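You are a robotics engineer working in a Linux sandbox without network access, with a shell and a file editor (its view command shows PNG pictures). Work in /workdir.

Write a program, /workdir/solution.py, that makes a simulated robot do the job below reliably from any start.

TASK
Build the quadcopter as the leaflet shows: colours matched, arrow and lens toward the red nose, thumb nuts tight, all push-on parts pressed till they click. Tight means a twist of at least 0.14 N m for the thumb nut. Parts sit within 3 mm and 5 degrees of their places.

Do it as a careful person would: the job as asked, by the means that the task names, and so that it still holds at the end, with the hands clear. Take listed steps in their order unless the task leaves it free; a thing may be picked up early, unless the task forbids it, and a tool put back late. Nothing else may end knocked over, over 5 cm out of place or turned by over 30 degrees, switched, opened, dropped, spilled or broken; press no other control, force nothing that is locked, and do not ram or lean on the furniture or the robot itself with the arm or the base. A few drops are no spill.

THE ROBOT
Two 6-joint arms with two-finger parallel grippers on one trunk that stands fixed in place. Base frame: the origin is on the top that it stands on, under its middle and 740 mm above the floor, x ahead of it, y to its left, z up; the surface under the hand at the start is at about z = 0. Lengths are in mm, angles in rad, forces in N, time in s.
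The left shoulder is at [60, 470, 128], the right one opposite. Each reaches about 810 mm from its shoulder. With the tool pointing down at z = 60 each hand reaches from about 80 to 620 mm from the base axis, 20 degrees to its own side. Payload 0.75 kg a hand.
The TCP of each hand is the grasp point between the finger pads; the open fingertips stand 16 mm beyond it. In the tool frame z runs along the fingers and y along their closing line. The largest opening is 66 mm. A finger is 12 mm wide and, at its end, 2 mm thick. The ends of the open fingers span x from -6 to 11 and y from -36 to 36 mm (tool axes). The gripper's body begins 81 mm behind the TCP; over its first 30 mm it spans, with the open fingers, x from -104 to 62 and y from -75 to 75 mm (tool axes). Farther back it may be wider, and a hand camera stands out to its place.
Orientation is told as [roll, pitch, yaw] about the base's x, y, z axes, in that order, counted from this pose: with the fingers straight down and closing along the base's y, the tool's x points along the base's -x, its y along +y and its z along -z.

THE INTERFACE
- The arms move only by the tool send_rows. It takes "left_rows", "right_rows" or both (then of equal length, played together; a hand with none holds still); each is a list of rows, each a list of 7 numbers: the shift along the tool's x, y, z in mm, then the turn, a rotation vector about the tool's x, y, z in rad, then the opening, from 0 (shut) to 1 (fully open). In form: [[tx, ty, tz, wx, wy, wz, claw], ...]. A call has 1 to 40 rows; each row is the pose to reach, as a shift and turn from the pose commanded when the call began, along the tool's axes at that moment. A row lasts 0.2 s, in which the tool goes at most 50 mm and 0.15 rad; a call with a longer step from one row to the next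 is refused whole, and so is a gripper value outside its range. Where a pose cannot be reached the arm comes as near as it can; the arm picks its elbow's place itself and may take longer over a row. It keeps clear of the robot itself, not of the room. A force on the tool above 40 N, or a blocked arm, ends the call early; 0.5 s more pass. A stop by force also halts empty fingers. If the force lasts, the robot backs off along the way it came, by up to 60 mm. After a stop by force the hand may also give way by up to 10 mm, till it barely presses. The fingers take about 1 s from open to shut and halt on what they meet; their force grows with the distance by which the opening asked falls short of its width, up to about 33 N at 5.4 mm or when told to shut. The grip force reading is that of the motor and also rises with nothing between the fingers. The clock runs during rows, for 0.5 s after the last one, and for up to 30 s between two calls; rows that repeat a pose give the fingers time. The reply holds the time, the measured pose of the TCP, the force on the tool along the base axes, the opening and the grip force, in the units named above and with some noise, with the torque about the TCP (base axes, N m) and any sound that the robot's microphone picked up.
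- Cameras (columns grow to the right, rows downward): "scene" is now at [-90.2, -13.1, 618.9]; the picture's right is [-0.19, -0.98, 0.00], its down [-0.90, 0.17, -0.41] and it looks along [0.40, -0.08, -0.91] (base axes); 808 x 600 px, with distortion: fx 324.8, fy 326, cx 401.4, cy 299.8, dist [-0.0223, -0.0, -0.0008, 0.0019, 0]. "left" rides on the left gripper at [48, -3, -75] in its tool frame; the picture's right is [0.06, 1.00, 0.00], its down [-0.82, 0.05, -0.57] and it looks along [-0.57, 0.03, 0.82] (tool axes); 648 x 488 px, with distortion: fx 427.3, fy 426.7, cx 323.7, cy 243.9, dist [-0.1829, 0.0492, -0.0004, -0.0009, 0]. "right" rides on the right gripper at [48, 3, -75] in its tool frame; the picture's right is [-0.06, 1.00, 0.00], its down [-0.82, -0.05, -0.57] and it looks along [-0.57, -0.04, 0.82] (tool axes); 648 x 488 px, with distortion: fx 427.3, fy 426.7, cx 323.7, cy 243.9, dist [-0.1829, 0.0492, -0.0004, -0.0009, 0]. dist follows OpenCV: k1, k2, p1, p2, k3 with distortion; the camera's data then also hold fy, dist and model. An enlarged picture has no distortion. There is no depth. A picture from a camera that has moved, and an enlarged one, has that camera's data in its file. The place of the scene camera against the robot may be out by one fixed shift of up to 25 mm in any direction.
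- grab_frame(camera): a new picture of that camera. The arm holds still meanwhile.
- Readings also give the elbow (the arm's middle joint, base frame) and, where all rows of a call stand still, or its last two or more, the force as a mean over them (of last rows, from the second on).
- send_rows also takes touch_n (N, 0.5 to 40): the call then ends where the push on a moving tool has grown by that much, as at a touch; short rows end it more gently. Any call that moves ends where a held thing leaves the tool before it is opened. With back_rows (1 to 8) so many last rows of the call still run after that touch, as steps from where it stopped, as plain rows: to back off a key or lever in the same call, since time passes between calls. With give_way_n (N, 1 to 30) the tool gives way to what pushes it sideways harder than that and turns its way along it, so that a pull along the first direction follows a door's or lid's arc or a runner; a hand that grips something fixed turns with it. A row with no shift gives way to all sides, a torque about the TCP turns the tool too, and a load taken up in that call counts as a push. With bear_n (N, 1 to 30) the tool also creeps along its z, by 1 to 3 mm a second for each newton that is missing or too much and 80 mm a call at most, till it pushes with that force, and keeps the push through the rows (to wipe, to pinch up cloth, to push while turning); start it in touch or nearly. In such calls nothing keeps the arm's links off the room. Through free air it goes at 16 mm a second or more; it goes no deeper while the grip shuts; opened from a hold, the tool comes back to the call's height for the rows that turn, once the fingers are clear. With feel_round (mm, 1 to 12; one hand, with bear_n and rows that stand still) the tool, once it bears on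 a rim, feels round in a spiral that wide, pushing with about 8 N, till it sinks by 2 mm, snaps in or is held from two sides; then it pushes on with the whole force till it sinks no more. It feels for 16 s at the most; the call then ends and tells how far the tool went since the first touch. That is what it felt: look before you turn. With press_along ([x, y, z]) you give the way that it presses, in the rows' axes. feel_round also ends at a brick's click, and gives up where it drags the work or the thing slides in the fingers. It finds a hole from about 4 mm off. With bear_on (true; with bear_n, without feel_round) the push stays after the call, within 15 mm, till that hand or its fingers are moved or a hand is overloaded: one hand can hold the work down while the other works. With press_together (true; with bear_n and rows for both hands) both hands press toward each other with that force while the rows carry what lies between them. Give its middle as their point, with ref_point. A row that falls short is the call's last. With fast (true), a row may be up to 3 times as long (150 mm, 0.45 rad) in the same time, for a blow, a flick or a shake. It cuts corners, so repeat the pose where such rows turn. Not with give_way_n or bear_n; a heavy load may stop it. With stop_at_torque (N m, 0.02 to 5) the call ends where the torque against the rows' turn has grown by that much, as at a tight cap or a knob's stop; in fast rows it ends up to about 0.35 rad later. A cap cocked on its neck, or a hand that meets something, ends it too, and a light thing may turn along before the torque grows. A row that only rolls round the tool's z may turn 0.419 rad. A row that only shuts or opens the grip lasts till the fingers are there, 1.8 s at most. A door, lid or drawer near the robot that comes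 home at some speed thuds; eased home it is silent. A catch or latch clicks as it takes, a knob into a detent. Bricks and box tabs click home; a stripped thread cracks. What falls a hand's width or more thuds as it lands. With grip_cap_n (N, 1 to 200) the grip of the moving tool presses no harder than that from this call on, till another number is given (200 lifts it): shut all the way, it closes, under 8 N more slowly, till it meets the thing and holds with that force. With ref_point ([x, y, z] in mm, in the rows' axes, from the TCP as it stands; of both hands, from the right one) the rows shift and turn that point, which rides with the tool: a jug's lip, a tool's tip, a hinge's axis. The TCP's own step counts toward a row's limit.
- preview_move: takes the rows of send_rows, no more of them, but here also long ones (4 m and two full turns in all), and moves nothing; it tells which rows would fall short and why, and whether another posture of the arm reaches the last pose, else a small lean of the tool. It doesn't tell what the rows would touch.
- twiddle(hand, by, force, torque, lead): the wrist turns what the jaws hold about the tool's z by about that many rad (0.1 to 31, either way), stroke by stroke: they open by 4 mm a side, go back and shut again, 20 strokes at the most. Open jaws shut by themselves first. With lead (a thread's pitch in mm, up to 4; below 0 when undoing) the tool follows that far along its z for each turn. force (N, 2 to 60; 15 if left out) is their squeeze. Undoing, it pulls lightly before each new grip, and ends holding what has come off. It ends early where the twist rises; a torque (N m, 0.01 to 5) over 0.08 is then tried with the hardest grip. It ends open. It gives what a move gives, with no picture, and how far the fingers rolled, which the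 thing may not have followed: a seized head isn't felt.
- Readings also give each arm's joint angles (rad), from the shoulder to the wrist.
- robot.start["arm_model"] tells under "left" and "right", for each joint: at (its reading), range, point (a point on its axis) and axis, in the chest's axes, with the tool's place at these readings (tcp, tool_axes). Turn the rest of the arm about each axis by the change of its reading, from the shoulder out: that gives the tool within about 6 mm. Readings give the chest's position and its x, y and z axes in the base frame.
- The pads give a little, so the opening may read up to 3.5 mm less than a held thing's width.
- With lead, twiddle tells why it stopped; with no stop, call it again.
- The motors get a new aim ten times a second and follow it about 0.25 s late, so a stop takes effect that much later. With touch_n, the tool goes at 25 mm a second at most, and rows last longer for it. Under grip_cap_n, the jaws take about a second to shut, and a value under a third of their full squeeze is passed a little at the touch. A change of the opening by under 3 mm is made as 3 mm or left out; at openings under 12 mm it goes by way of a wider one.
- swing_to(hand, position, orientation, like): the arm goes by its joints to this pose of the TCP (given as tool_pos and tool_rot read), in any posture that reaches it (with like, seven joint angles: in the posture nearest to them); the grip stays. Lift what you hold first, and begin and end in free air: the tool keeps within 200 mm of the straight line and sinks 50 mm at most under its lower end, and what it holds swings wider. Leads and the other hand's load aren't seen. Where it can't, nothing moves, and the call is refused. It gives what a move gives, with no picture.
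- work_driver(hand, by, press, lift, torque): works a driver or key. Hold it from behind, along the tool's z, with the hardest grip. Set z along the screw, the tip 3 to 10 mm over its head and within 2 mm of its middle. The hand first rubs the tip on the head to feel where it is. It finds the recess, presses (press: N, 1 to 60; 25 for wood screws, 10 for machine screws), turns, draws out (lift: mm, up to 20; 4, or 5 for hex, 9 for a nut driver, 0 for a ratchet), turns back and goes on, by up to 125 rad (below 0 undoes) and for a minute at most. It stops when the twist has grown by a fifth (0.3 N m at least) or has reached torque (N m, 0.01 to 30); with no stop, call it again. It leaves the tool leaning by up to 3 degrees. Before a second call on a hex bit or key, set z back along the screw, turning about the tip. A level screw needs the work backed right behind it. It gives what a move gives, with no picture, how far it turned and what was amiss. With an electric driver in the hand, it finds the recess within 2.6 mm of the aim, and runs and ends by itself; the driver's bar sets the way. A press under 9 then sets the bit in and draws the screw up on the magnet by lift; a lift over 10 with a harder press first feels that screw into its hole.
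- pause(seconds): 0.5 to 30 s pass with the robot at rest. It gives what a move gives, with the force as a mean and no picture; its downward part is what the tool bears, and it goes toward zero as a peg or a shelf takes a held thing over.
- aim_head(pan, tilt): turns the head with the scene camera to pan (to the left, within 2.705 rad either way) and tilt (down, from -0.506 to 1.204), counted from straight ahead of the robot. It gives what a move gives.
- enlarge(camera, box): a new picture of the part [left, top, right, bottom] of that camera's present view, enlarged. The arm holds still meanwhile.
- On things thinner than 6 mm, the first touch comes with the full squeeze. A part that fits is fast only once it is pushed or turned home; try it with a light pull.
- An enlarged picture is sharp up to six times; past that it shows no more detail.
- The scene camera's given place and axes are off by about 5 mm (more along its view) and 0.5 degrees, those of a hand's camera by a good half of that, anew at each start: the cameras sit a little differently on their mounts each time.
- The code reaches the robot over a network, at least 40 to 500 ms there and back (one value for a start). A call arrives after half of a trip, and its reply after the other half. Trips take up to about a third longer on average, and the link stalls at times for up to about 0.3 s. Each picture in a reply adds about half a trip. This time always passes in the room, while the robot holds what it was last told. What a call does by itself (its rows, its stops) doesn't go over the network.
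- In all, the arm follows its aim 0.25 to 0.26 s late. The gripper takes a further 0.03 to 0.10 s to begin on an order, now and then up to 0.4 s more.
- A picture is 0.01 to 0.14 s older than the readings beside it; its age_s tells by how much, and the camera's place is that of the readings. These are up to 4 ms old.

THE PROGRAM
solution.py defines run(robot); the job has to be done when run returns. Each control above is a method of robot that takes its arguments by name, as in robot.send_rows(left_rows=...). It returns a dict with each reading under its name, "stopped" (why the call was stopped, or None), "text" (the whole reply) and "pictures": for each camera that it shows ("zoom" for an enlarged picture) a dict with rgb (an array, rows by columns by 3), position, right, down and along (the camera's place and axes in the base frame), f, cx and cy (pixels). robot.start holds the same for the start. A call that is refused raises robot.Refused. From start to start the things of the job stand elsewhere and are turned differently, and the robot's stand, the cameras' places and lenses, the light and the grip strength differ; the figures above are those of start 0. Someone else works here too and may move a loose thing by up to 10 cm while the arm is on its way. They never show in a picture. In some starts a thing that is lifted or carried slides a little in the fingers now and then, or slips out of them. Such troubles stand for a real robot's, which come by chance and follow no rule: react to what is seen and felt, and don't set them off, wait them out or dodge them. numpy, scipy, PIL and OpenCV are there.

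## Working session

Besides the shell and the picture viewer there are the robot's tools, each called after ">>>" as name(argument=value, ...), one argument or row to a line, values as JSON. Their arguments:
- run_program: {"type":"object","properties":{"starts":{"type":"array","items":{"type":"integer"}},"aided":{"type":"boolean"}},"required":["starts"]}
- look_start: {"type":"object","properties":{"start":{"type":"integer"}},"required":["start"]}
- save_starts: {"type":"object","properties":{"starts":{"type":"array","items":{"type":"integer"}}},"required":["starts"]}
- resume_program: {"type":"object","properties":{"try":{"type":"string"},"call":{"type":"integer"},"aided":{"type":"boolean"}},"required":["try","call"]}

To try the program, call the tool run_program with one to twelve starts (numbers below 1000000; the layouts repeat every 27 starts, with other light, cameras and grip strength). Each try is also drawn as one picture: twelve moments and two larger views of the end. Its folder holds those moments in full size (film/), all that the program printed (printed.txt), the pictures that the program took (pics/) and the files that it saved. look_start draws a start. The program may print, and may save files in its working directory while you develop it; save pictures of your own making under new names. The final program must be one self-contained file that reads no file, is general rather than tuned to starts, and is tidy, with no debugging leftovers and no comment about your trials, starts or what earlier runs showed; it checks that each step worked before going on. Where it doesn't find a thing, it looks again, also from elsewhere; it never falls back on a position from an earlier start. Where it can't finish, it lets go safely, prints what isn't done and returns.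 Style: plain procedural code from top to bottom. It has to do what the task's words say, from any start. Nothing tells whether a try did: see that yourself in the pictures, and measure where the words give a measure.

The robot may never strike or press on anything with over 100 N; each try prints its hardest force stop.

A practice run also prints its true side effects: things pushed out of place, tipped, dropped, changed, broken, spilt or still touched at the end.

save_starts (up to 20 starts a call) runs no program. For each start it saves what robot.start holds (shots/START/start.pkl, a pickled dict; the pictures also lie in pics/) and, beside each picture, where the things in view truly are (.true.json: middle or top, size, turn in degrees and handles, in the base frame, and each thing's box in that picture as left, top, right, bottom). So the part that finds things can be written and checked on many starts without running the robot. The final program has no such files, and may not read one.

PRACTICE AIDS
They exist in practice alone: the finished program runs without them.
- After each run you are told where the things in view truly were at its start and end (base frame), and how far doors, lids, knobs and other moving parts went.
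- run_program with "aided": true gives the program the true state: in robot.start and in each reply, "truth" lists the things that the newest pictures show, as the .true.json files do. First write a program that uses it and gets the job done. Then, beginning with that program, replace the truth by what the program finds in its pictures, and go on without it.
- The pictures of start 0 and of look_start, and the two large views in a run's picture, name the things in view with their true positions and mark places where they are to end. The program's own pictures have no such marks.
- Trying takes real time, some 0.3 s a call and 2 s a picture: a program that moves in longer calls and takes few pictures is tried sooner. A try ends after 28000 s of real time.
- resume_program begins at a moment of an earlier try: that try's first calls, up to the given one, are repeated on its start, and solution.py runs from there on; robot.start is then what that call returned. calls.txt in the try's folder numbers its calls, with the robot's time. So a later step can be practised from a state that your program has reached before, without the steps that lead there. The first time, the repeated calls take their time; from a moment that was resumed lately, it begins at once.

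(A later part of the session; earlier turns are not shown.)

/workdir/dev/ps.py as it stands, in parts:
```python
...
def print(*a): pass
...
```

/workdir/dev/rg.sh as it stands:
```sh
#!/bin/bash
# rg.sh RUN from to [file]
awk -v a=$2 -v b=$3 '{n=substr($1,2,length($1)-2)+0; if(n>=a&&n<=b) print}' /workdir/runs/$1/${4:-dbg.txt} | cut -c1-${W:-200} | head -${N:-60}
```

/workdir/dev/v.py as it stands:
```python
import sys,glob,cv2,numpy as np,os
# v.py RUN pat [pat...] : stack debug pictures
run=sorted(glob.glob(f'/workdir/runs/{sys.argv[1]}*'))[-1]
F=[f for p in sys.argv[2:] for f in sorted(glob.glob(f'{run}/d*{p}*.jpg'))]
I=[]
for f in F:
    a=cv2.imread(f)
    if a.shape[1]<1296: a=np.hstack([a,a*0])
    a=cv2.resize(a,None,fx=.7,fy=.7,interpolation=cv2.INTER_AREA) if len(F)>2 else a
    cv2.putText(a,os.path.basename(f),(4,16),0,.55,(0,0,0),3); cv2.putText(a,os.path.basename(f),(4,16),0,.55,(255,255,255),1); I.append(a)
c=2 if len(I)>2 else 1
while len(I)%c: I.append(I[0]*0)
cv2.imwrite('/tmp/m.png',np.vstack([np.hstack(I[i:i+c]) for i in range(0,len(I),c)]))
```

```bash
cd /workdir/dev; ls ../runs/057_start20 | head -30; N=40 W=170 ./rg.sh 057_start20 55 110; ls ../runs/057_start1 | grep -E '^d03[0-4]'; ls -d ../runs/057*
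```

```text
calls.txt
ck0030_survey.pkl
ck0051_setback.pkl
ck0132_setback.pkl
ck0190_setback.pkl
ck0249_setback.pkl
ck0331_setback.pkl
ck0418_setback.pkl
ck0469_setback.pkl
ck0525_setback.pkl
ck0644_setback.pkl
ck0701_setback.pkl
d0005_lookout.jpg
d0007_lookout.jpg
d0009_lookout.jpg
d0011_lookout.jpg
d0013_lookout.jpg
d0015_lookout.jpg
d0020_lookout.jpg
d0022_lookout.jpg
d0024_lookout.jpg
d0026_lookout.jpg
d0028_lookout.jpg
d0030_lookout.jpg
d0036_look1.jpg
d0040_look2.jpg
d0048_held.jpg
d0057_lookout.jpg
d0059_lookout.jpg
d0064_look1.jpg
[59] ##### FOUND orange arm down [-0.03  1.    0.06] [353.    61.66  10.75] [([352.0, 68.0, 17.0], 'tilt', 94)]
[59] ===== carry orange arm 3.6 left [353.    61.66  10.75] [442.49 240.  ]
[64]   match orange arm [(0.01, 98), (0.01, -139)]
[64]   match orange arm [(0.35, 36)]
[64]   match orange arm [(0.06, -142)]
[64]   match orange arm [(0.03, 41)]
[64]   match orange arm [(0.0, 110)]
[64]   observe orange arm 0.68 [ 0.32  3.9  13.62 -5.23  8.78 -0.32]
[64] SETBACK the orange arm is not where it was
[66] ##### FOUND orange arm down [-0.07  1.    0.07] [353.21  65.01  11.78] [([352.0, 68.0, 17.0], 'tilt', 94)]
[66] ===== carry orange arm 3.3 left [353.21  65.01  11.78] [442.49 240.  ]
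[70]   match orange arm [(0.02, 94)]
[70]   match orange arm [(0.47, 39)]
[70]   match orange arm [(0.0, 126)]
[70]   match orange arm [(0.03, 68), (0.03, 99)]
[70]   match orange arm [(0.01, 109)]
[70]   observe orange arm 0.71 [ 0.07 -0.36 14.28 -5.79 10.12 -0.21]
[70] SETBACK the orange arm is not where it was
[72] ##### FOUND orange arm down [-0.07  1.    0.07] [352.75  65.37  11.78] [([352.0, 68.0, 17.0], 'tilt', 94)]
[72] ===== carry orange arm 5.0 left [352.75  65.37  11.78] [442.49 240.  ]
[76]   match orange arm [(0.01, 99)]
[76]   match orange arm [(0.37, 36)]
[76]   match orange arm [(0.05, -143)]
[76]   match orange arm [(0.02, 42)]
[76]   match orange arm [(0.0, 114)]
[76]   observe orange arm 0.68 [ 0.13 -0.03 13.92 -5.7  11.46 -0.14]
[76] SETBACK the orange arm is not where it was
[78] ##### FOUND orange arm down [-0.03  1.    0.06] [352.45  63.32  11.01] [([352.0, 68.0, 17.0], 'tilt', 94)]
[78] ===== carry orange arm 5.3 left [352.45  63.32  11.01] [442.49 240.  ]
[82]   match orange arm [(0.02, 93)]
[82]   match orange arm [(0.43, 38)]
[82]   match orange arm [(0.01, 126)]
[82]   match orange arm [(0.02, 100), (0.02, 68)]
[82]   match orange arm [(0.01, 111)]
[82]   observe orange arm 0.69 [ 0.2   2.17 12.67 -5.16  7.72 -0.63]
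[82] SETBACK the orange arm is not where it was
[84] ##### FOUND orange arm down [-0.07  1.    0.07] [352.84  65.56  11.78] [([352.0, 68.0, 17.0], 'tilt', 94)]
[84] ===== carry orange arm 14.4 left [352.84  65.56  11.78] [442.49 240.  ]
[88]   match orange arm [(0.02, 109)]
[88]   match orange arm [(0.37, 36)]
d0301_lookout.jpg
d0305_lookout.jpg
d0310_look1.jpg
d0316_look1.jpg
d0322_lookout.jpg
d0327_look1.jpg
d0333_look1.jpg
d0339_lookout.jpg
d0341_lookout.jpg
d0345_look1.jpg
../runs/057_start1
../runs/057_start11
../runs/057_start13
../runs/057_start14
../runs/057_start15
../runs/057_start18
../runs/057_start2
../runs/057_start20
../runs/057_start3
../runs/057_start4
../runs/057_start7
../runs/057_start8
```

```bash
cd /workdir/dev; sed -i "s#run=sorted(glob.glob(f'/workdir/runs/{sys.argv\[1\]}\*'))\[-1\]#run=sorted(glob.glob(f'/workdir/runs/{sys.argv[1]}*'))[0]#" v.py; python -c "
import cv2,numpy as np
a=cv2.imread('../runs/057_start1/d0310_look1.jpg');b=cv2.imread('../runs/057_start20/d0064_look1.jpg');print(a.shape,b.shape)
cv2.imwrite('/tmp/m.png',np.vstack([a,b]))"
```

```text
(488, 1296, 3) (488, 1296, 3)
```

View /tmp/m.png

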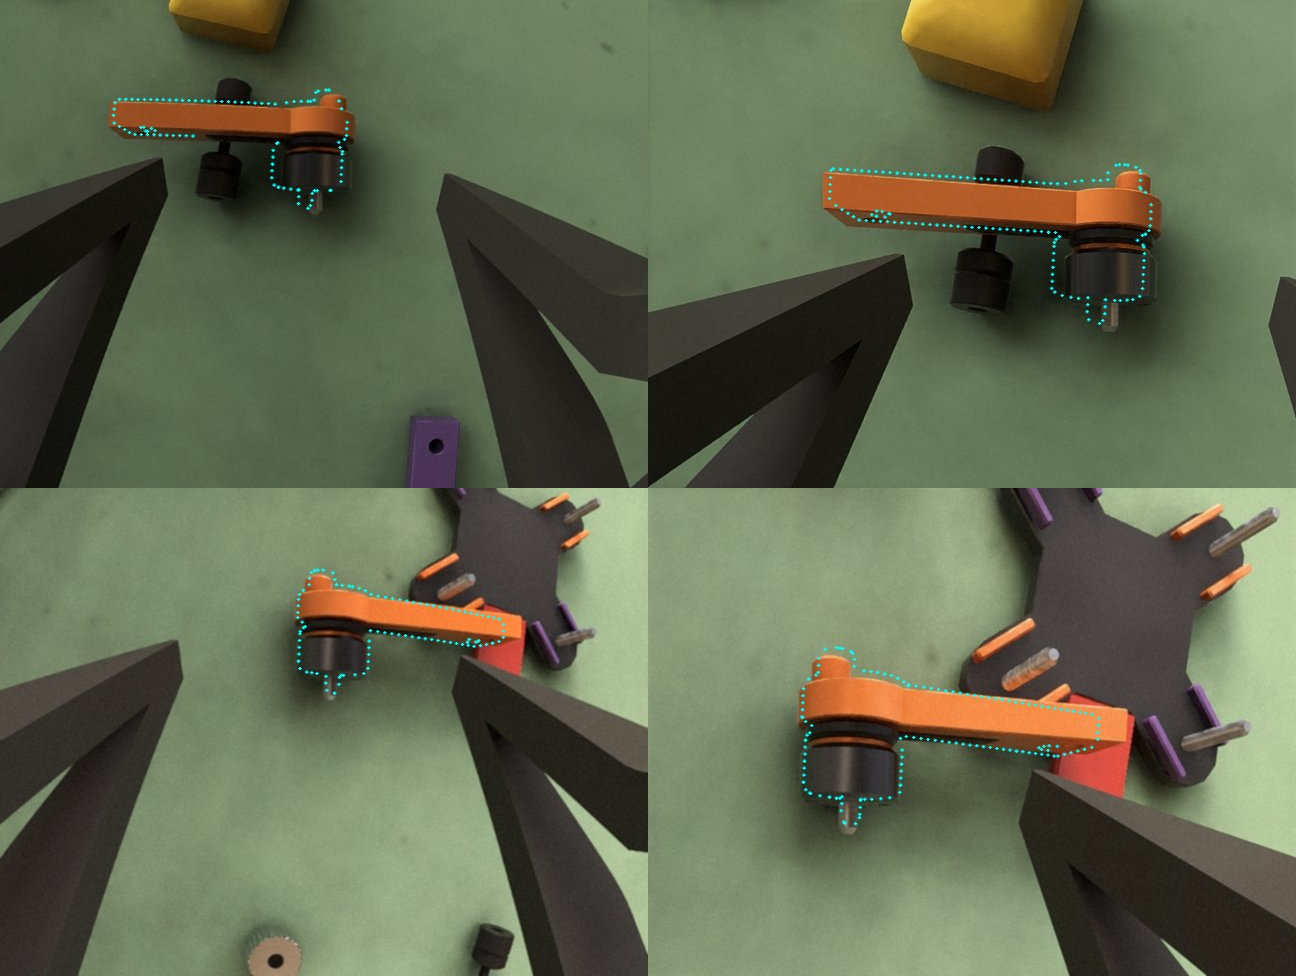

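```bash
cd /workdir/dev; N=30 W=170 ./rg.sh 057_start14 395 430; echo; N=30 W=170 ./rg.sh 057_start3 45 90; echo;  grep -n '#####\|=====\|SETBACK' ../runs/057_start3/dbg.txt | awk -F'[][]' '$2>=350 && $2<520' | cut -c1-190; ls ../runs/057_start14 | grep -E '^(d|ck|s)04[0-2]'; ls ../runs/057_start3 | grep -E '^(d|ck|s)00[4-8]'
```

```text
[396] closed 16.7 33.0 [-1.08 -0.61  0.09 -0.18 -0.02  0.07]
[399] grip orange arm q 0.68 1 change [-0.2   0.07  0.17  0.08 -0.24  0.18] open 16.7
[401] send_rows TEXT None ['heard: thud']
[402] ##### DROPPED orange arm [338.37 178.15 147.76] lean 0.0
[402] CHECKPOINT setback cpu 48 real 348
[413] ##### FOUND orange arm down [-0.1 -0.  -1. ] [241.27 197.47  18.94] [([236.0, 198.0, 24.0], 'tilt', 7)]
[413] SETBACK no way is found to move the orange arm
[413] ##### FOUND orange arm down [-0.1 -0.  -1. ] [241.27 197.47  18.94] [([236.0, 198.0, 24.0], 'tilt', 7)]
[413] SETBACK no way is found to move the orange arm
[413] ##### FOUND orange arm down [-0.1 -0.  -1. ] [241.27 197.47  18.94] [([236.0, 198.0, 24.0], 'tilt', 7)]
[413] SETBACK no way is found to move the orange arm
[413] ##### FOUND orange arm down [-0.1 -0.  -1. ] [241.27 197.47  18.94] [([236.0, 198.0, 24.0], 'tilt', 7)]
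[413] SETBACK no way is found to move the orange arm
[413] ##### FOUND orange arm down [-0.1 -0.  -1. ] [241.27 197.47  18.94] [([236.0, 198.0, 24.0], 'tilt', 7)]
[413] SETBACK no way is found to move the orange arm
[413] ##### FOUND orange arm down [-0.1 -0.  -1. ] [241.27 197.47  18.94] [([236.0, 198.0, 24.0], 'tilt', 7)]
[413] SETBACK no way is found to move the orange arm
[413] ##### FOUND orange arm down [-0.1 -0.  -1. ] [241.27 197.47  18.94] [([236.0, 198.0, 24.0], 'tilt', 7)]
[413] SETBACK no way is found to move the orange arm
[413] ##### FOUND orange arm down [-0.1 -0.  -1. ] [241.27 197.47  18.94] [([236.0, 198.0, 24.0], 'tilt', 7)]
[413] SETBACK no way is found to move the orange arm
[413] ##### FOUND orange arm down [-0.1 -0.  -1. ] [241.27 197.47  18.94] [([236.0, 198.0, 24.0], 'tilt', 7)]
[413] SETBACK no way is found to move the orange arm
[413] ##### END orange arm setbacks 9 carried 0 FAIL
[418]   match canopy [(1.09, 0), (1.01, 89)]
[418]   observe canopy 0.99 [-0.87  0.65  1.39 -0.06  0.16 -0.12]
[422]   observe canopy 0.85 [-0.4  -0.33  1.37 -0.23  0.4   0.01]
[429] closed 41.0 32.9 [-0.08 -0.55 -0.27  0.18  0.   -0.07]

[45] closed 16.8 33.0 [ 0.86 -0.1   1.01 -0.21  0.1   0.09]
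[48] grip purple arm q 0.71 1 change [-0.6   0.28 -0.16 -0.3  -0.29  0.58] open 16.8
[49] ##### DROPPED purple arm [232.77 307.16  64.97] lean 9.74
[49] CHECKPOINT setback cpu 12 real 71
[57] ##### FOUND purple arm down [-0.07 -1.   -0.03] [293.75 235.37  13.12] [([290.0, 238.0, 12.0], 'tilt', 92), ([290.0, 206.0, 19.0], 'tilt', 6)]
[57] SETBACK no way is found to move the purple arm
[57] ##### FOUND purple arm down [-0.07 -1.   -0.03] [293.75 235.37  13.12] [([290.0, 238.0, 12.0], 'tilt', 92), ([290.0, 206.0, 19.0], 'tilt', 6)]
[57] SETBACK no way is found to move the purple arm
[57] ##### FOUND purple arm down [-0.07 -1.   -0.03] [293.75 235.37  13.12] [([290.0, 238.0, 12.0], 'tilt', 92), ([290.0, 206.0, 19.0], 'tilt', 6)]
[57] SETBACK no way is found to move the purple arm
[57] ##### FOUND purple arm down [-0.07 -1.   -0.03] [293.75 235.37  13.12] [([290.0, 238.0, 12.0], 'tilt', 92), ([290.0, 206.0, 19.0], 'tilt', 6)]
[57] SETBACK no way is found to move the purple arm
[57] ##### FOUND purple arm down [-0.07 -1.   -0.03] [293.75 235.37  13.12] [([290.0, 238.0, 12.0], 'tilt', 92), ([290.0, 206.0, 19.0], 'tilt', 6)]
[57] SETBACK no way is found to move the purple arm
[57] ##### FOUND purple arm down [-0.07 -1.   -0.03] [293.75 235.37  13.12] [([290.0, 238.0, 12.0], 'tilt', 92), ([290.0, 206.0, 19.0], 'tilt', 6)]
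[57] SETBACK no way is found to move the purple arm
[57] ##### FOUND purple arm down [-0.07 -1.   -0.03] [293.75 235.37  13.12] [([290.0, 238.0, 12.0], 'tilt', 92), ([290.0, 206.0, 19.0], 'tilt', 6)]
[57] SETBACK no way is found to move the purple arm
[57] ##### FOUND purple arm down [-0.07 -1.   -0.03] [293.75 235.37  13.12] [([290.0, 238.0, 12.0], 'tilt', 92), ([290.0, 206.0, 19.0], 'tilt', 6)]
[57] SETBACK no way is found to move the purple arm
[57] ##### FOUND purple arm down [-0.07 -1.   -0.03] [293.75 235.37  13.12] [([290.0, 238.0, 12.0], 'tilt', 92), ([290.0, 206.0, 19.0], 'tilt', 6)]
[57] SETBACK no way is found to move the purple arm
[57] ##### END purple arm setbacks 9 carried 0 FAIL
[62]   match orange propeller [(0.67, 122)]
[62]   observe orange propeller 0.66 [-1.73 -0.31  1.32 -0.55  0.9  -0.24]
[62]   observe battery 0.62 [-1.27  0.15  0.28  0.3  -0.43 -0.01]
[66]   observe orange propeller 0.69 [-0.65  0.62  0.94 -0.62  0.94 -0.06]
[72] closed 14.0 32.8 [-0.37 -0.13  0.14  0.01  0.07 -0.08]
[75] grip orange propeller q 0.57 1 change [-0.6   0.11  1.07  0.04 -0.01 -0.16] open 14.0
[76] ##### DROPPED orange propeller [ 393.02 -267.64   53.38] lean 9.74

162:[354] ##### DROPPED purple arm [329.89 368.65  65.11] lean 0.0
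164:[362] ##### FOUND purple arm down [-0.07 -1.    0.02] [293.09 234.94  12.07] [([290.0, 238.0, 12.0], 'tilt', 92), ([290.0, 206.0, 19.0], 'tilt', 6)]
165:[362] ===== carry purple arm 40.7 left [335.93 317.6   18.93] [267.03 357.03]
183:[390] ##### FOUND purple arm down [-0.07 -1.    0.03] [293.14 234.85  12.03] [([290.0, 238.0, 12.0], 'tilt', 92), ([290.0, 206.0, 19.0], 'tilt', 6)]
184:[390] ===== carry nut 0.0 left [211.17 199.23   6.52] [210. 200.]
199:[415] ##### FOUND purple arm down [-0.07 -1.    0.04] [293.1  234.92  12.09] [([290.0, 238.0, 12.0], 'tilt', 92), ([290.0, 206.0, 19.0], 'tilt', 6)]
200:[415] ===== carry nut 0.0 left [210.23 199.26   6.52] [210. 200.]
215:[440] ##### FOUND purple arm down [-0.06 -1.    0.04] [293.07 234.94  12.09] [([290.0, 238.0, 12.0], 'tilt', 92), ([290.0, 206.0, 19.0], 'tilt', 6)]
216:[440] ===== carry nut 0.0 left [209.   199.13   6.51] [210. 200.]
231:[465] ##### FOUND purple arm down [-0.06 -1.    0.04] [293.05 234.9   12.11] [([290.0, 238.0, 12.0], 'tilt', 92), ([290.0, 206.0, 19.0], 'tilt', 6)]
232:[465] ===== carry orange arm 11.9 left [292.57 203.89  18.91] [ 97.51 240.  ]
251:[494] ##### FOUND purple arm down [-0.07 -1.    0.04] [293.13 234.9   12.12] [([290.0, 239.0, 12.0], 'tilt', 93)]
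252:[494] ##### END purple arm setbacks 0 carried 5 FAIL
260:[515] ##### DROPPED canopy [ 321.54 -117.82  132.98] lean 9.74
ck0402_setback.pkl
d0407_lookout.jpg
d0409_lookout.jpg
d0411_lookout.jpg
d0413_lookout.jpg
d0418_look1.jpg
d0422_look2.jpg
ck0049_setback.pkl
ck0076_setback.pkl
d0048_held.jpg
d0057_lookout.jpg
d0062_look1.jpg
d0066_look2.jpg
d0075_held.jpg
d0084_lookout.jpg
d0089_look1.jpg
s0089_tipped.pkl
```

```bash
cd /workdir/dev; python -c "
import cv2,numpy as np
a=cv2.imread('../runs/057_start14/d0413_lookout.jpg');b=cv2.imread('../runs/057_start3/d0057_lookout.jpg');print(a.shape,b.shape)
cv2.imwrite('/tmp/m.png',cv2.resize(np.hstack([a,b]),None,fx=1.4,fy=1.4,interpolation=cv2.INTER_CUBIC))"
```

```text
(488, 648, 3) (488, 648, 3)
```

View /tmp/m.png

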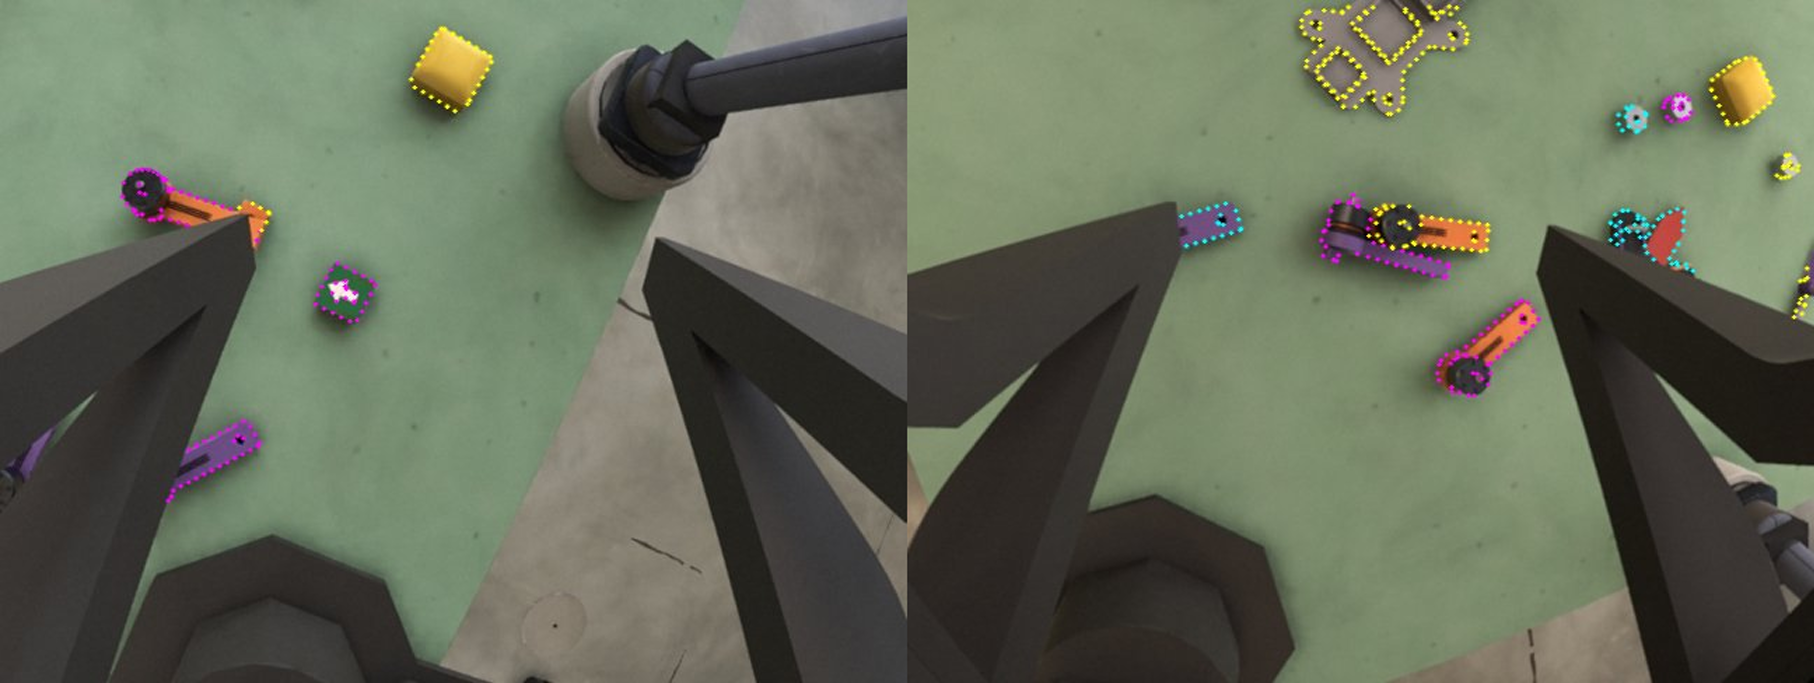

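```bash
cd /workdir/dev; grep -n '#####\|=====\|SETBACK\|STOP\|TEXT' ../runs/057_start11/dbg.txt | awk -F'[][]' '$2>=460 && $2<690' | cut -c1-170 | head -50; echo; grep -n '#####\|=====\|SETBACK\|STOP\|TEXT' ../runs/057_start4/dbg.txt | awk -F'[][]' '$2>=410 && $2<600' | cut -c1-170 | head -40
```

```text
164:[465] send_rows TEXT None ['heard: thud']
165:[466] ##### DROPPED orange arm [202.83 148.57 147.87] lean 0.0
167:[471] ##### FOUND orange arm down [-0.1 -0.  -1. ] [182.82  52.58  18.91] [([186.0, 57.0, 19.0], 'tilt', 6)]
168:[471] ===== carry nut 15.7 right [199.61  35.16   6.44] [250. 160.]
172:[476] SETBACK the nut lies otherwise than it did
173:[478] ##### FOUND orange arm down [-0.1 -0.  -1. ] [182.82  52.58  18.91] [([186.0, 57.0, 19.0], 'tilt', 6)]
174:[478] ===== carry orange arm 1.4 left [182.82  52.58  18.91] [217.51 200.  ]
183:[491] SETBACK the left hand is held up
184:[493] ##### FOUND orange arm down [-0.1  -0.   -0.99] [183.08  53.04  19.  ] [([186.0, 57.0, 19.0], 'tilt', 6)]
185:[493] ===== carry orange arm 4.5 left [183.08  53.04  19.  ] [217.51 200.  ]
194:[505] SETBACK the left hand is held up
195:[507] ##### FOUND orange arm down [-0.1  -0.   -0.99] [183.16  52.84  19.01] [([186.0, 57.0, 19.0], 'tilt', 6)]
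196:[507] ===== carry orange arm 4.5 left [183.16  52.84  19.01] [217.51 200.  ]
205:[519] SETBACK the left hand is held up
206:[521] ##### FOUND orange arm down [-0.1  -0.   -0.99] [183.67  53.46  19.03] [([186.0, 57.0, 19.0], 'tilt', 6)]
207:[521] ===== carry orange arm 7.7 left [183.67  53.46  19.03] [217.51 200.  ]
216:[534] SETBACK the left hand is held up
217:[536] ##### FOUND orange arm down [-0.1  -0.   -0.99] [183.45  53.19  19.07] [([186.0, 57.0, 19.0], 'tilt', 6)]
218:[536] ===== carry orange arm 12.5 left [183.45  53.19  19.07] [217.51 200.  ]
227:[549] SETBACK the left hand is held up
228:[551] ##### FOUND orange arm down [-0.1  -0.   -0.99] [183.5   53.41  19.1 ] [([186.0, 57.0, 19.0], 'tilt', 6)]
229:[551] ===== carry orange arm 17.5 left [183.5   53.41  19.1 ] [217.51 200.  ]
238:[565] SETBACK the left hand is held up
239:[567] ##### FOUND orange arm down [-0.1  -0.   -0.99] [183.83  54.24  19.11] [([186.0, 57.0, 19.0], 'tilt', 6)]
240:[567] ===== carry orange arm 17.8 left [183.83  54.24  19.11] [217.51 200.  ]
249:[583] SETBACK the left hand is held up
250:[585] ##### FOUND orange arm down [-0.1  -0.   -0.99] [183.17  52.46  19.11] [([186.0, 57.0, 19.0], 'tilt', 6)]
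251:[585] ===== carry orange arm 26.5 left [183.17  52.46  19.11] [250.   167.51]
269:[615] ##### FOUND orange arm down [-0.1   0.   -0.99] [251.6  198.44  18.97] [([251.0, 203.0, 19.0], 'tilt', 6)]
270:[615] ##### END orange arm setbacks 8 carried 1 
276:[634] ##### DROPPED canopy [321.43 -67.79  56.67] lean 9.74
278:[642] ##### FOUND canopy down [ 0.  0. -1.] [321.68 -69.91  12.1 ] [([325.0, -64.0, 12.0], 'tilt', 0)]
279:[642] ===== carry canopy 0.0 right [321.68 -69.91  12.1 ] [ 150. -180.]
289:[673] ##### FOUND canopy down [ 0. -0. -1.] [ 151.34 -179.52   12.13] [([156.0, -176.0, 12.0], 'tilt', 0)]
290:[673] ##### END canopy setbacks 0 carried 1 

181:[416] send_rows TEXT None ['heard: thud']
182:[417] ##### DROPPED orange arm [352.51 353.29 148.84] lean 9.74
184:[422] ##### FOUND orange arm down [-0.05 -1.   -0.02] [273.45 217.86  12.45] [([271.0, 216.0, 12.0], 'tilt', 93)]
185:[422] ===== carry orange arm 0.4 left [273.45 217.86  12.45] [317.51 220.  ]
196:[444] SETBACK the left hand is held up
198:[452] SETBACK the left hand is held up
200:[459] SETBACK the left hand is held up
202:[465] SETBACK the left hand is held up
209:[480] SETBACK the orange arm lies otherwise than it did
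210:[482] ##### FOUND orange arm down [-0.06  1.    0.05] [407.26 297.84  12.  ] [([405.0, 294.0, 12.0], 'tilt', 93)]
211:[482] ===== carry orange arm 0.3 left [407.26 297.84  12.  ] [337.51 280.  ]
228:[514] ##### FOUND orange arm down [-0.1  -0.   -0.99] [368.97 281.98  18.95] [([367.0, 281.0, 19.0], 'tilt', 6)]
229:[514] ##### END orange arm setbacks 5 carried 1 
236:[533] ##### DROPPED canopy [ 476.59 -306.7    56.21] lean 9.74
238:[541] ##### FOUND canopy down [-0. -0. -1.] [ 463.87 -310.46   12.11] [([460.0, -311.0, 12.0], 'tilt', 0)]
239:[541] ===== carry canopy 0.1 right [ 463.87 -310.46   12.11] [ 450. -320.]
248:[571] ##### FOUND canopy down [ 0. -0. -1.] [ 450.57 -320.22   12.12] [([447.0, -321.0, 12.0], 'tilt', 0)]
249:[571] ##### END canopy setbacks 0 carried 1 
255:[590] send_rows TEXT None ['heard: thud']
256:[591] ##### DROPPED camera [ 301.62 -391.72  137.09] lean 9.74
258:[598] ##### FOUND camera down [ 0.  0. -1.] [ 318.45 -431.16   10.99] [([315.0, -431.0, 11.0], 'tilt', 0)]
259:[598] ===== carry camera 0.9 right [ 318.45 -431.16   10.99] [ 306.75 -403.25]
```

```bash
cd /workdir/dev; N=40 W=200 ./rg.sh 057_start11 478 492 moves.txt;  N=20 W=200 ./rg.sh 057_start11 478 492; echo; N=60 W=200 ./rg.sh 057_start4 430 468 moves.txt | grep -v miss;  N=30 W=200 ./rg.sh 057_start4 422 470; ls ../runs/057_start11 | grep -E '^d04[89]'; ls ../runs/057_start4 | grep -E '^d04[2-8]'
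```

```text
[478] follow move_to r tip [228.32 -29.33 134.71] dq [ -1.   5.  -5. -13.   3.  14.] F [-0.2, 1.2, -6.0] T [0.26, -0.08, -0.14] open 65.9
[479] follow travel r tip [ 341.18 -468.25  238.  ] dq [-10.  13.   6.  17. -12. -14.] F [9.4, 0.8, 3.4] T [0.02, 0.03, -0.04] open 65.9
[480] follow travel l tip [285.48 158.14 162.36] dq [-1.  4. -4.  7.  3. -5.] F [-5.4, 7.8, -3.2] T [0.11, 0.18, 0.03] open 65.9
[481] follow travel l tip [232.76  52.25  81.45] dq [-3. -2. -4.  3.  2. -8.] F [1.5, -3.3, 3.8] T [0.3, 0.06, -0.01] open 65.9
[484] follow move_to l tip [200.7   52.    34.93] dq [-1.  3. -8.  5.  5.  1.] F [1.2, -2.4, 4.1] T [0.27, 0.0, -0.06] open 30.6
[485] follow move_to l tip [197.88  53.58  20.88] dq [ 1. -4.  6. -6. -3.  7.] F [0.9, -2.5, 4.4] T [0.27, 0.01, -0.02] open 30.6
[488] step_to steer l tip [197.94  53.76  16.62] dq [ 1. -2.  2. -0. -1.  2.] F [-0.1, -2.5, 3.6] T [0.24, 0.02, 0.01] open 30.6
[488]    miss [-0.32 -0.41 -0.14]
[489] step_to steer l tip [198.3   53.27  13.61] dq [ 2. -1. -2. -0.  3.  1.] F [-0.4, -1.3, 6.0] T [0.18, 0.0, -0.05] open 30.6
[489]    miss [-1.02 -0.12 -0.99]
[490] step_to steer l tip [198.57  52.7   13.55] dq [ 3. -9. -3. -0.  7.  2.] F [0.7, -1.5, 14.5] T [0.08, -0.08, -0.01] open 29.9
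[490]    miss [-1.54  0.33 -4.77]
[491] step_to steer l tip [198.98  51.99  13.6 ] dq [  2. -20.  -0.   4.   3.  -5.] F [-4.5, 14.4, 16.4] T [-0.49, -0.1, 0.08] open 29.5
[491]    miss [-1.94  1.04 -8.68]
[492] sink let_go l tip [199.61  54.28  33.29] dq [-5.  6. 10.  5. -7. -7.] F [0.2, 0.5, -7.4] T [-0.24, -0.03, 0.08] open 30.6
[478] ##### FOUND orange arm down [-0.1 -0.  -1. ] [182.82  52.58  18.91] [([186.0, 57.0, 19.0], 'tilt', 6)]
[478] ===== carry orange arm 1.4 left [182.82  52.58  18.91] [217.51 200.  ]
[483]   match orange arm [(0.53, -179)]
[483]   match orange arm [(0.02, 159)]
[483]   match orange arm [(0.03, -158)]
[483]   match orange arm [(0.07, 167)]
[483]   match orange arm [(0.17, -178)]
[483]   observe orange arm 0.71 [ 0.45  0.71  0.31 -0.26  0.53  0.05]
[483]   observe nut 0.77 [-2.9   3.46 -7.63 -2.42  3.25 -3.42]
[487]   observe orange arm 0.72 [ 0.03  0.08  0.71 -0.21  0.2  -0.08]
[491] SETBACK the left hand is held up

[431] step_to steer l tip [303.49 231.58  24.21] dq [ 0.  1. -1.  0.  1. -1.] F [9.4, -9.0, -2.7] T [0.17, 0.16, -0.04] open 38.8
[432] step_to steer l tip [299.56 234.95  20.83] dq [ 1. -0.  2. -0. -1. -2.] F [9.4, -8.7, -2.5] T [0.21, 0.1, -0.06] open 38.8
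[433] step_to steer l tip [296.65 237.15  17.14] dq [ 1.  3. -3.  0.  1. -0.] F [7.6, -7.3, -3.5] T [0.22, 0.13, -0.12] open 38.8
[434] step_to steer l tip [295.14 238.35  13.35] dq [ 1.  3. -1.  0. -2.  0.] F [8.0, -8.7, -4.7] T [0.16, 0.12, -0.07] open 38.8
[435] step_to steer l tip [294.99 238.64  11.19] dq [ 0. -0.  1.  1.  0.  0.] F [6.5, -5.4, -2.4] T [0.21, 0.09, -0.09] open 38.8
[436] set_jaws pick l tip [294.87 238.61  11.18] dq [ 1. -0.  1. -1. -0.  0.] F [2.8, -2.9, 0.1] T [0.18, 0.05, -0.07] open 24.3
[437] follow move_to l tip [293.3  241.15  55.06] dq [ 1. -6. 15.  1. -8.  4.] F [1.1, -2.0, -6.0] T [-0.13, -0.17, -0.01] open 24.3
[440] follow travel l tip [329.46 202.1  124.34] dq [ -4.   1.  -5.   4.   1. -11.] F [8.8, -4.2, -1.4] T [0.13, 0.12, -0.18] open 24.3
[441] follow travel l tip [374.8  217.62  63.36] dq [  1.  -7.  11. -13.   2.  14.] F [-0.4, -0.4, 5.8] T [-0.02, 0.09, -0.25] open 24.3
[443] follow move_to l tip [383.73 206.09  60.2 ] dq [-17. -30. -25. -22.  14. -14.] F [-6.9, -0.3, 24.0] T [-0.09, 0.06, -0.15] open 24.3
[444] step_to steer l tip [384.42 204.42  59.74] dq [ -9.  -7.  -7. -25.   2.  10.] F [-6.8, -3.7, 26.8] T [-0.43, 0.01, 0.23] open 24.3
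[445] set_jaws recover l tip [384.31 204.42  59.54] dq [ -4.  -6.  -0. -21.   2.  10.] F [-8.0, -3.3, 26.3] T [-0.42, 0.01, 0.15] open 24.3
[446] sink recover l tip [380.48 213.26  63.85] dq [11. 34. 13. 30. -9.  2.] F [1.2, -1.3, -7.0] T [0.05, -0.14, 0.22] open 24.3
[447] follow travel l tip [370.87 225.88  42.71] dq [  8.  25.  19.  31. -19.  -2.] F [0.3, 0.0, 2.3] T [-0.16, 0.05, -0.11] open 24.3
[449] follow move_to l tip [377.89 218.62  40.72] dq [  1.  -7.  -2.   1.   5. -28.] F [-1.6, 1.3, -0.5] T [-0.19, 0.46, -0.08] open 24.3
[450] step_to steer l tip [379.22 218.15  39.38] dq [  5.  -2.  -3. -12.   6. -27.] F [2.3, 0.3, 11.6] T [-0.08, 0.72, -0.21] open 24.7
[451] step_to steer l tip [381.38 218.32  34.46] dq [  5.  -5.  -9.  -5.   6. -23.] F [-4.7, 1.0, 12.1] T [-0.04, 0.48, 0.24] open 25.5
[452] step_to steer l tip [381.15 218.23  34.23] dq [  4.  -6.  -5.  -9.  -0. -22.] F [3.7, -0.4, 14.6] T [0.0, 0.71, -0.24] open 25.5
[453] set_jaws recover l tip [381.05 218.2   34.05] dq [  4.  -4.  -2.  -5.   0. -15.] F [3.4, -1.2, 14.4] T [-0.03, 0.58, -0.12] open 25.5
[454] sink recover l tip [378.88 220.75  52.26] dq [ 2. 11.  6.  6. -2. 37.] F [0.7, -0.6, -7.1] T [-0.01, -0.13, 0.16] open 25.1
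[455] follow travel l tip [375.03 242.67  50.35] dq [  4.  17.   9.   7. -10.  38.] F [2.0, 0.2, 4.2] T [0.01, 0.11, -0.23] open 24.7
[457] follow move_to l tip [378.8  237.94  40.71] dq [  1.  -6.  -5.  -2.  10. -24.] F [0.5, -0.5, 8.6] T [0.26, 0.17, -0.04] open 24.7
[458] step_to steer l tip [379.4  237.62  40.03] dq [  3.  -8.  -5.  -5.  11. -34.] F [-1.7, 3.1, 12.5] T [-0.06, 0.64, -0.31] open 25.1
[459] step_to steer l tip [381.55 237.11  36.26] dq [  2. -11.  -9.  -8.   8. -45.] F [-1.1, 3.6, 17.4] T [-0.06, 0.83, -0.3] open 25.8
[460] set_jaws recover l tip [381.67 237.01  36.26] dq [  1. -10.  -7.  -8.   6. -38.] F [-0.8, 2.9, 17.7] T [-0.07, 0.83, -0.31] open 25.8
[461] sink recover l tip [381.06 236.2   59.05] dq [-3.  7. -2.  3.  0. 21.] F [1.3, -0.9, -6.5] T [0.03, -0.1, 0.21] open 24.7
[462] follow travel l tip [395.55 260.89  56.43] dq [ 2. -1.  9.  2. -5. 26.] F [1.0, 0.4, 4.2] T [0.0, 0.11, -0.21] open 24.7
[464] follow move_to l tip [397.44 256.49  42.81] dq [ -5. -13.  -1. -10.   9. -30.] F [-6.8, 0.6, 9.4] T [0.19, 0.35, 0.01] open 24.7
[465] step_to steer l tip [399.32 254.48  42.23] dq [ -6.  -4. -15.  -2.  15. -44.] F [-7.2, 1.2, 10.2] T [-0.04, 0.61, 0.05] open 24.7
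[466] set_jaws recover l tip [399.51 254.28  42.23] dq [ -2.  -2.  -2.  -1.  13. -37.] F [-7.6, 0.6, 10.0] T [-0.13, 0.56, -0.01] open 24.7
[467] sink recover l tip [401.33 253.63  66.17] dq [ -1.  12. -15.  10.   8.   1.] F [4.4, -0.2, -4.0] T [0.09, -0.07, 0.01] open 24.7
[468] follow travel l tip [440.68 276.82  56.17] dq [ -7.  16. -15.  -1.  -3.   4.] F [1.4, 1.0, 3.1] T [-0.08, 0.11, -0.24] open 24.7
[422] ##### FOUND orange arm down [-0.05 -1.   -0.02] [273.45 217.86  12.45] [([271.0, 216.0, 12.0], 'tilt', 93)]
[422] ===== carry orange arm 0.4 left [273.45 217.86  12.45] [317.51 220.  ]
[426]   match orange arm [(0.01, 35), (0.01, -72)]
[426]   match orange arm [(0.09, -128)]
[426]   match orange arm [(0.51, 55)]
[426]   match orange arm [(0.01, -73), (0.02, -115)]
[426]   match orange arm [(0.05, 43)]
[426]   observe orange arm 0.71 [-0.42  0.42  0.97  2.49  3.88  0.49]
[430]   observe orange arm 0.79 [-0.18  0.17  0.29  0.39  0.04  0.05]
[436] closed 24.3 33.0 [ 0.04 -0.39 -0.2   0.15  0.5  -0.23]
[439] grip orange arm q 0.8 1 change [-0.03  0.04 -0.36 -0.21  0.35 -0.2 ] open 24.3
[442] grip orange arm q 0.8 1 change [ 0.14  0.1  -0.18 -0.56 -0.13 -0.07] open 24.3
[444] SETBACK the left hand is held up
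[448] grip orange arm q 0.79 1 change [-4.34 -0.14  2.19  0.46 -8.58 -0.23] open 24.3
[452] SETBACK the left hand is held up
[456] grip orange arm q 0.84 1 change [-5.61 -1.02 -1.57  0.25  3.44 -4.73] open 24.7
[459] SETBACK the left hand is held up
[463] grip orange arm q 0.82 1 change [-3.47  0.56  4.12 -3.35  1.2  -2.87] open 24.7
[465] SETBACK the left hand is held up
[469] grip orange arm q 0.83 1 change [-0.13 -0.    0.14 -0.05 -0.15  0.02] open 24.7
d0483_look1.jpg
d0487_look2.jpg
d0496_look1.jpg
d0422_lookout.jpg
d0426_look1.jpg
d0430_look2.jpg
d0439_held.jpg
d0480_down.jpg
d0486_look1.jpg
```

```bash
cd /workdir/dev; ls ../runs/057_start4/pics | awk -F_ '$1>=442 && $1<=469' | grep png; python -c "
import cv2,numpy as np,glob
a=cv2.imread('../runs/057_start11/d0487_look2.jpg')
F=[f for f in sorted(glob.glob('../runs/057_start4/pics/*.png')) if 442<=int(f.split('/')[-1].split('_')[0])<=456]
print(F)
cv2.imwrite('/tmp/m.png',np.vstack([a,np.hstack([cv2.imread(f) for f in F[:2]])]))"
```

```text
442_zoom.png
446_left.png
447_zoom.png
457_left.png
458_zoom.png
466_left.png
['../runs/057_start4/pics/442_zoom.png', '../runs/057_start4/pics/446_left.png', '../runs/057_start4/pics/447_zoom.png']
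```

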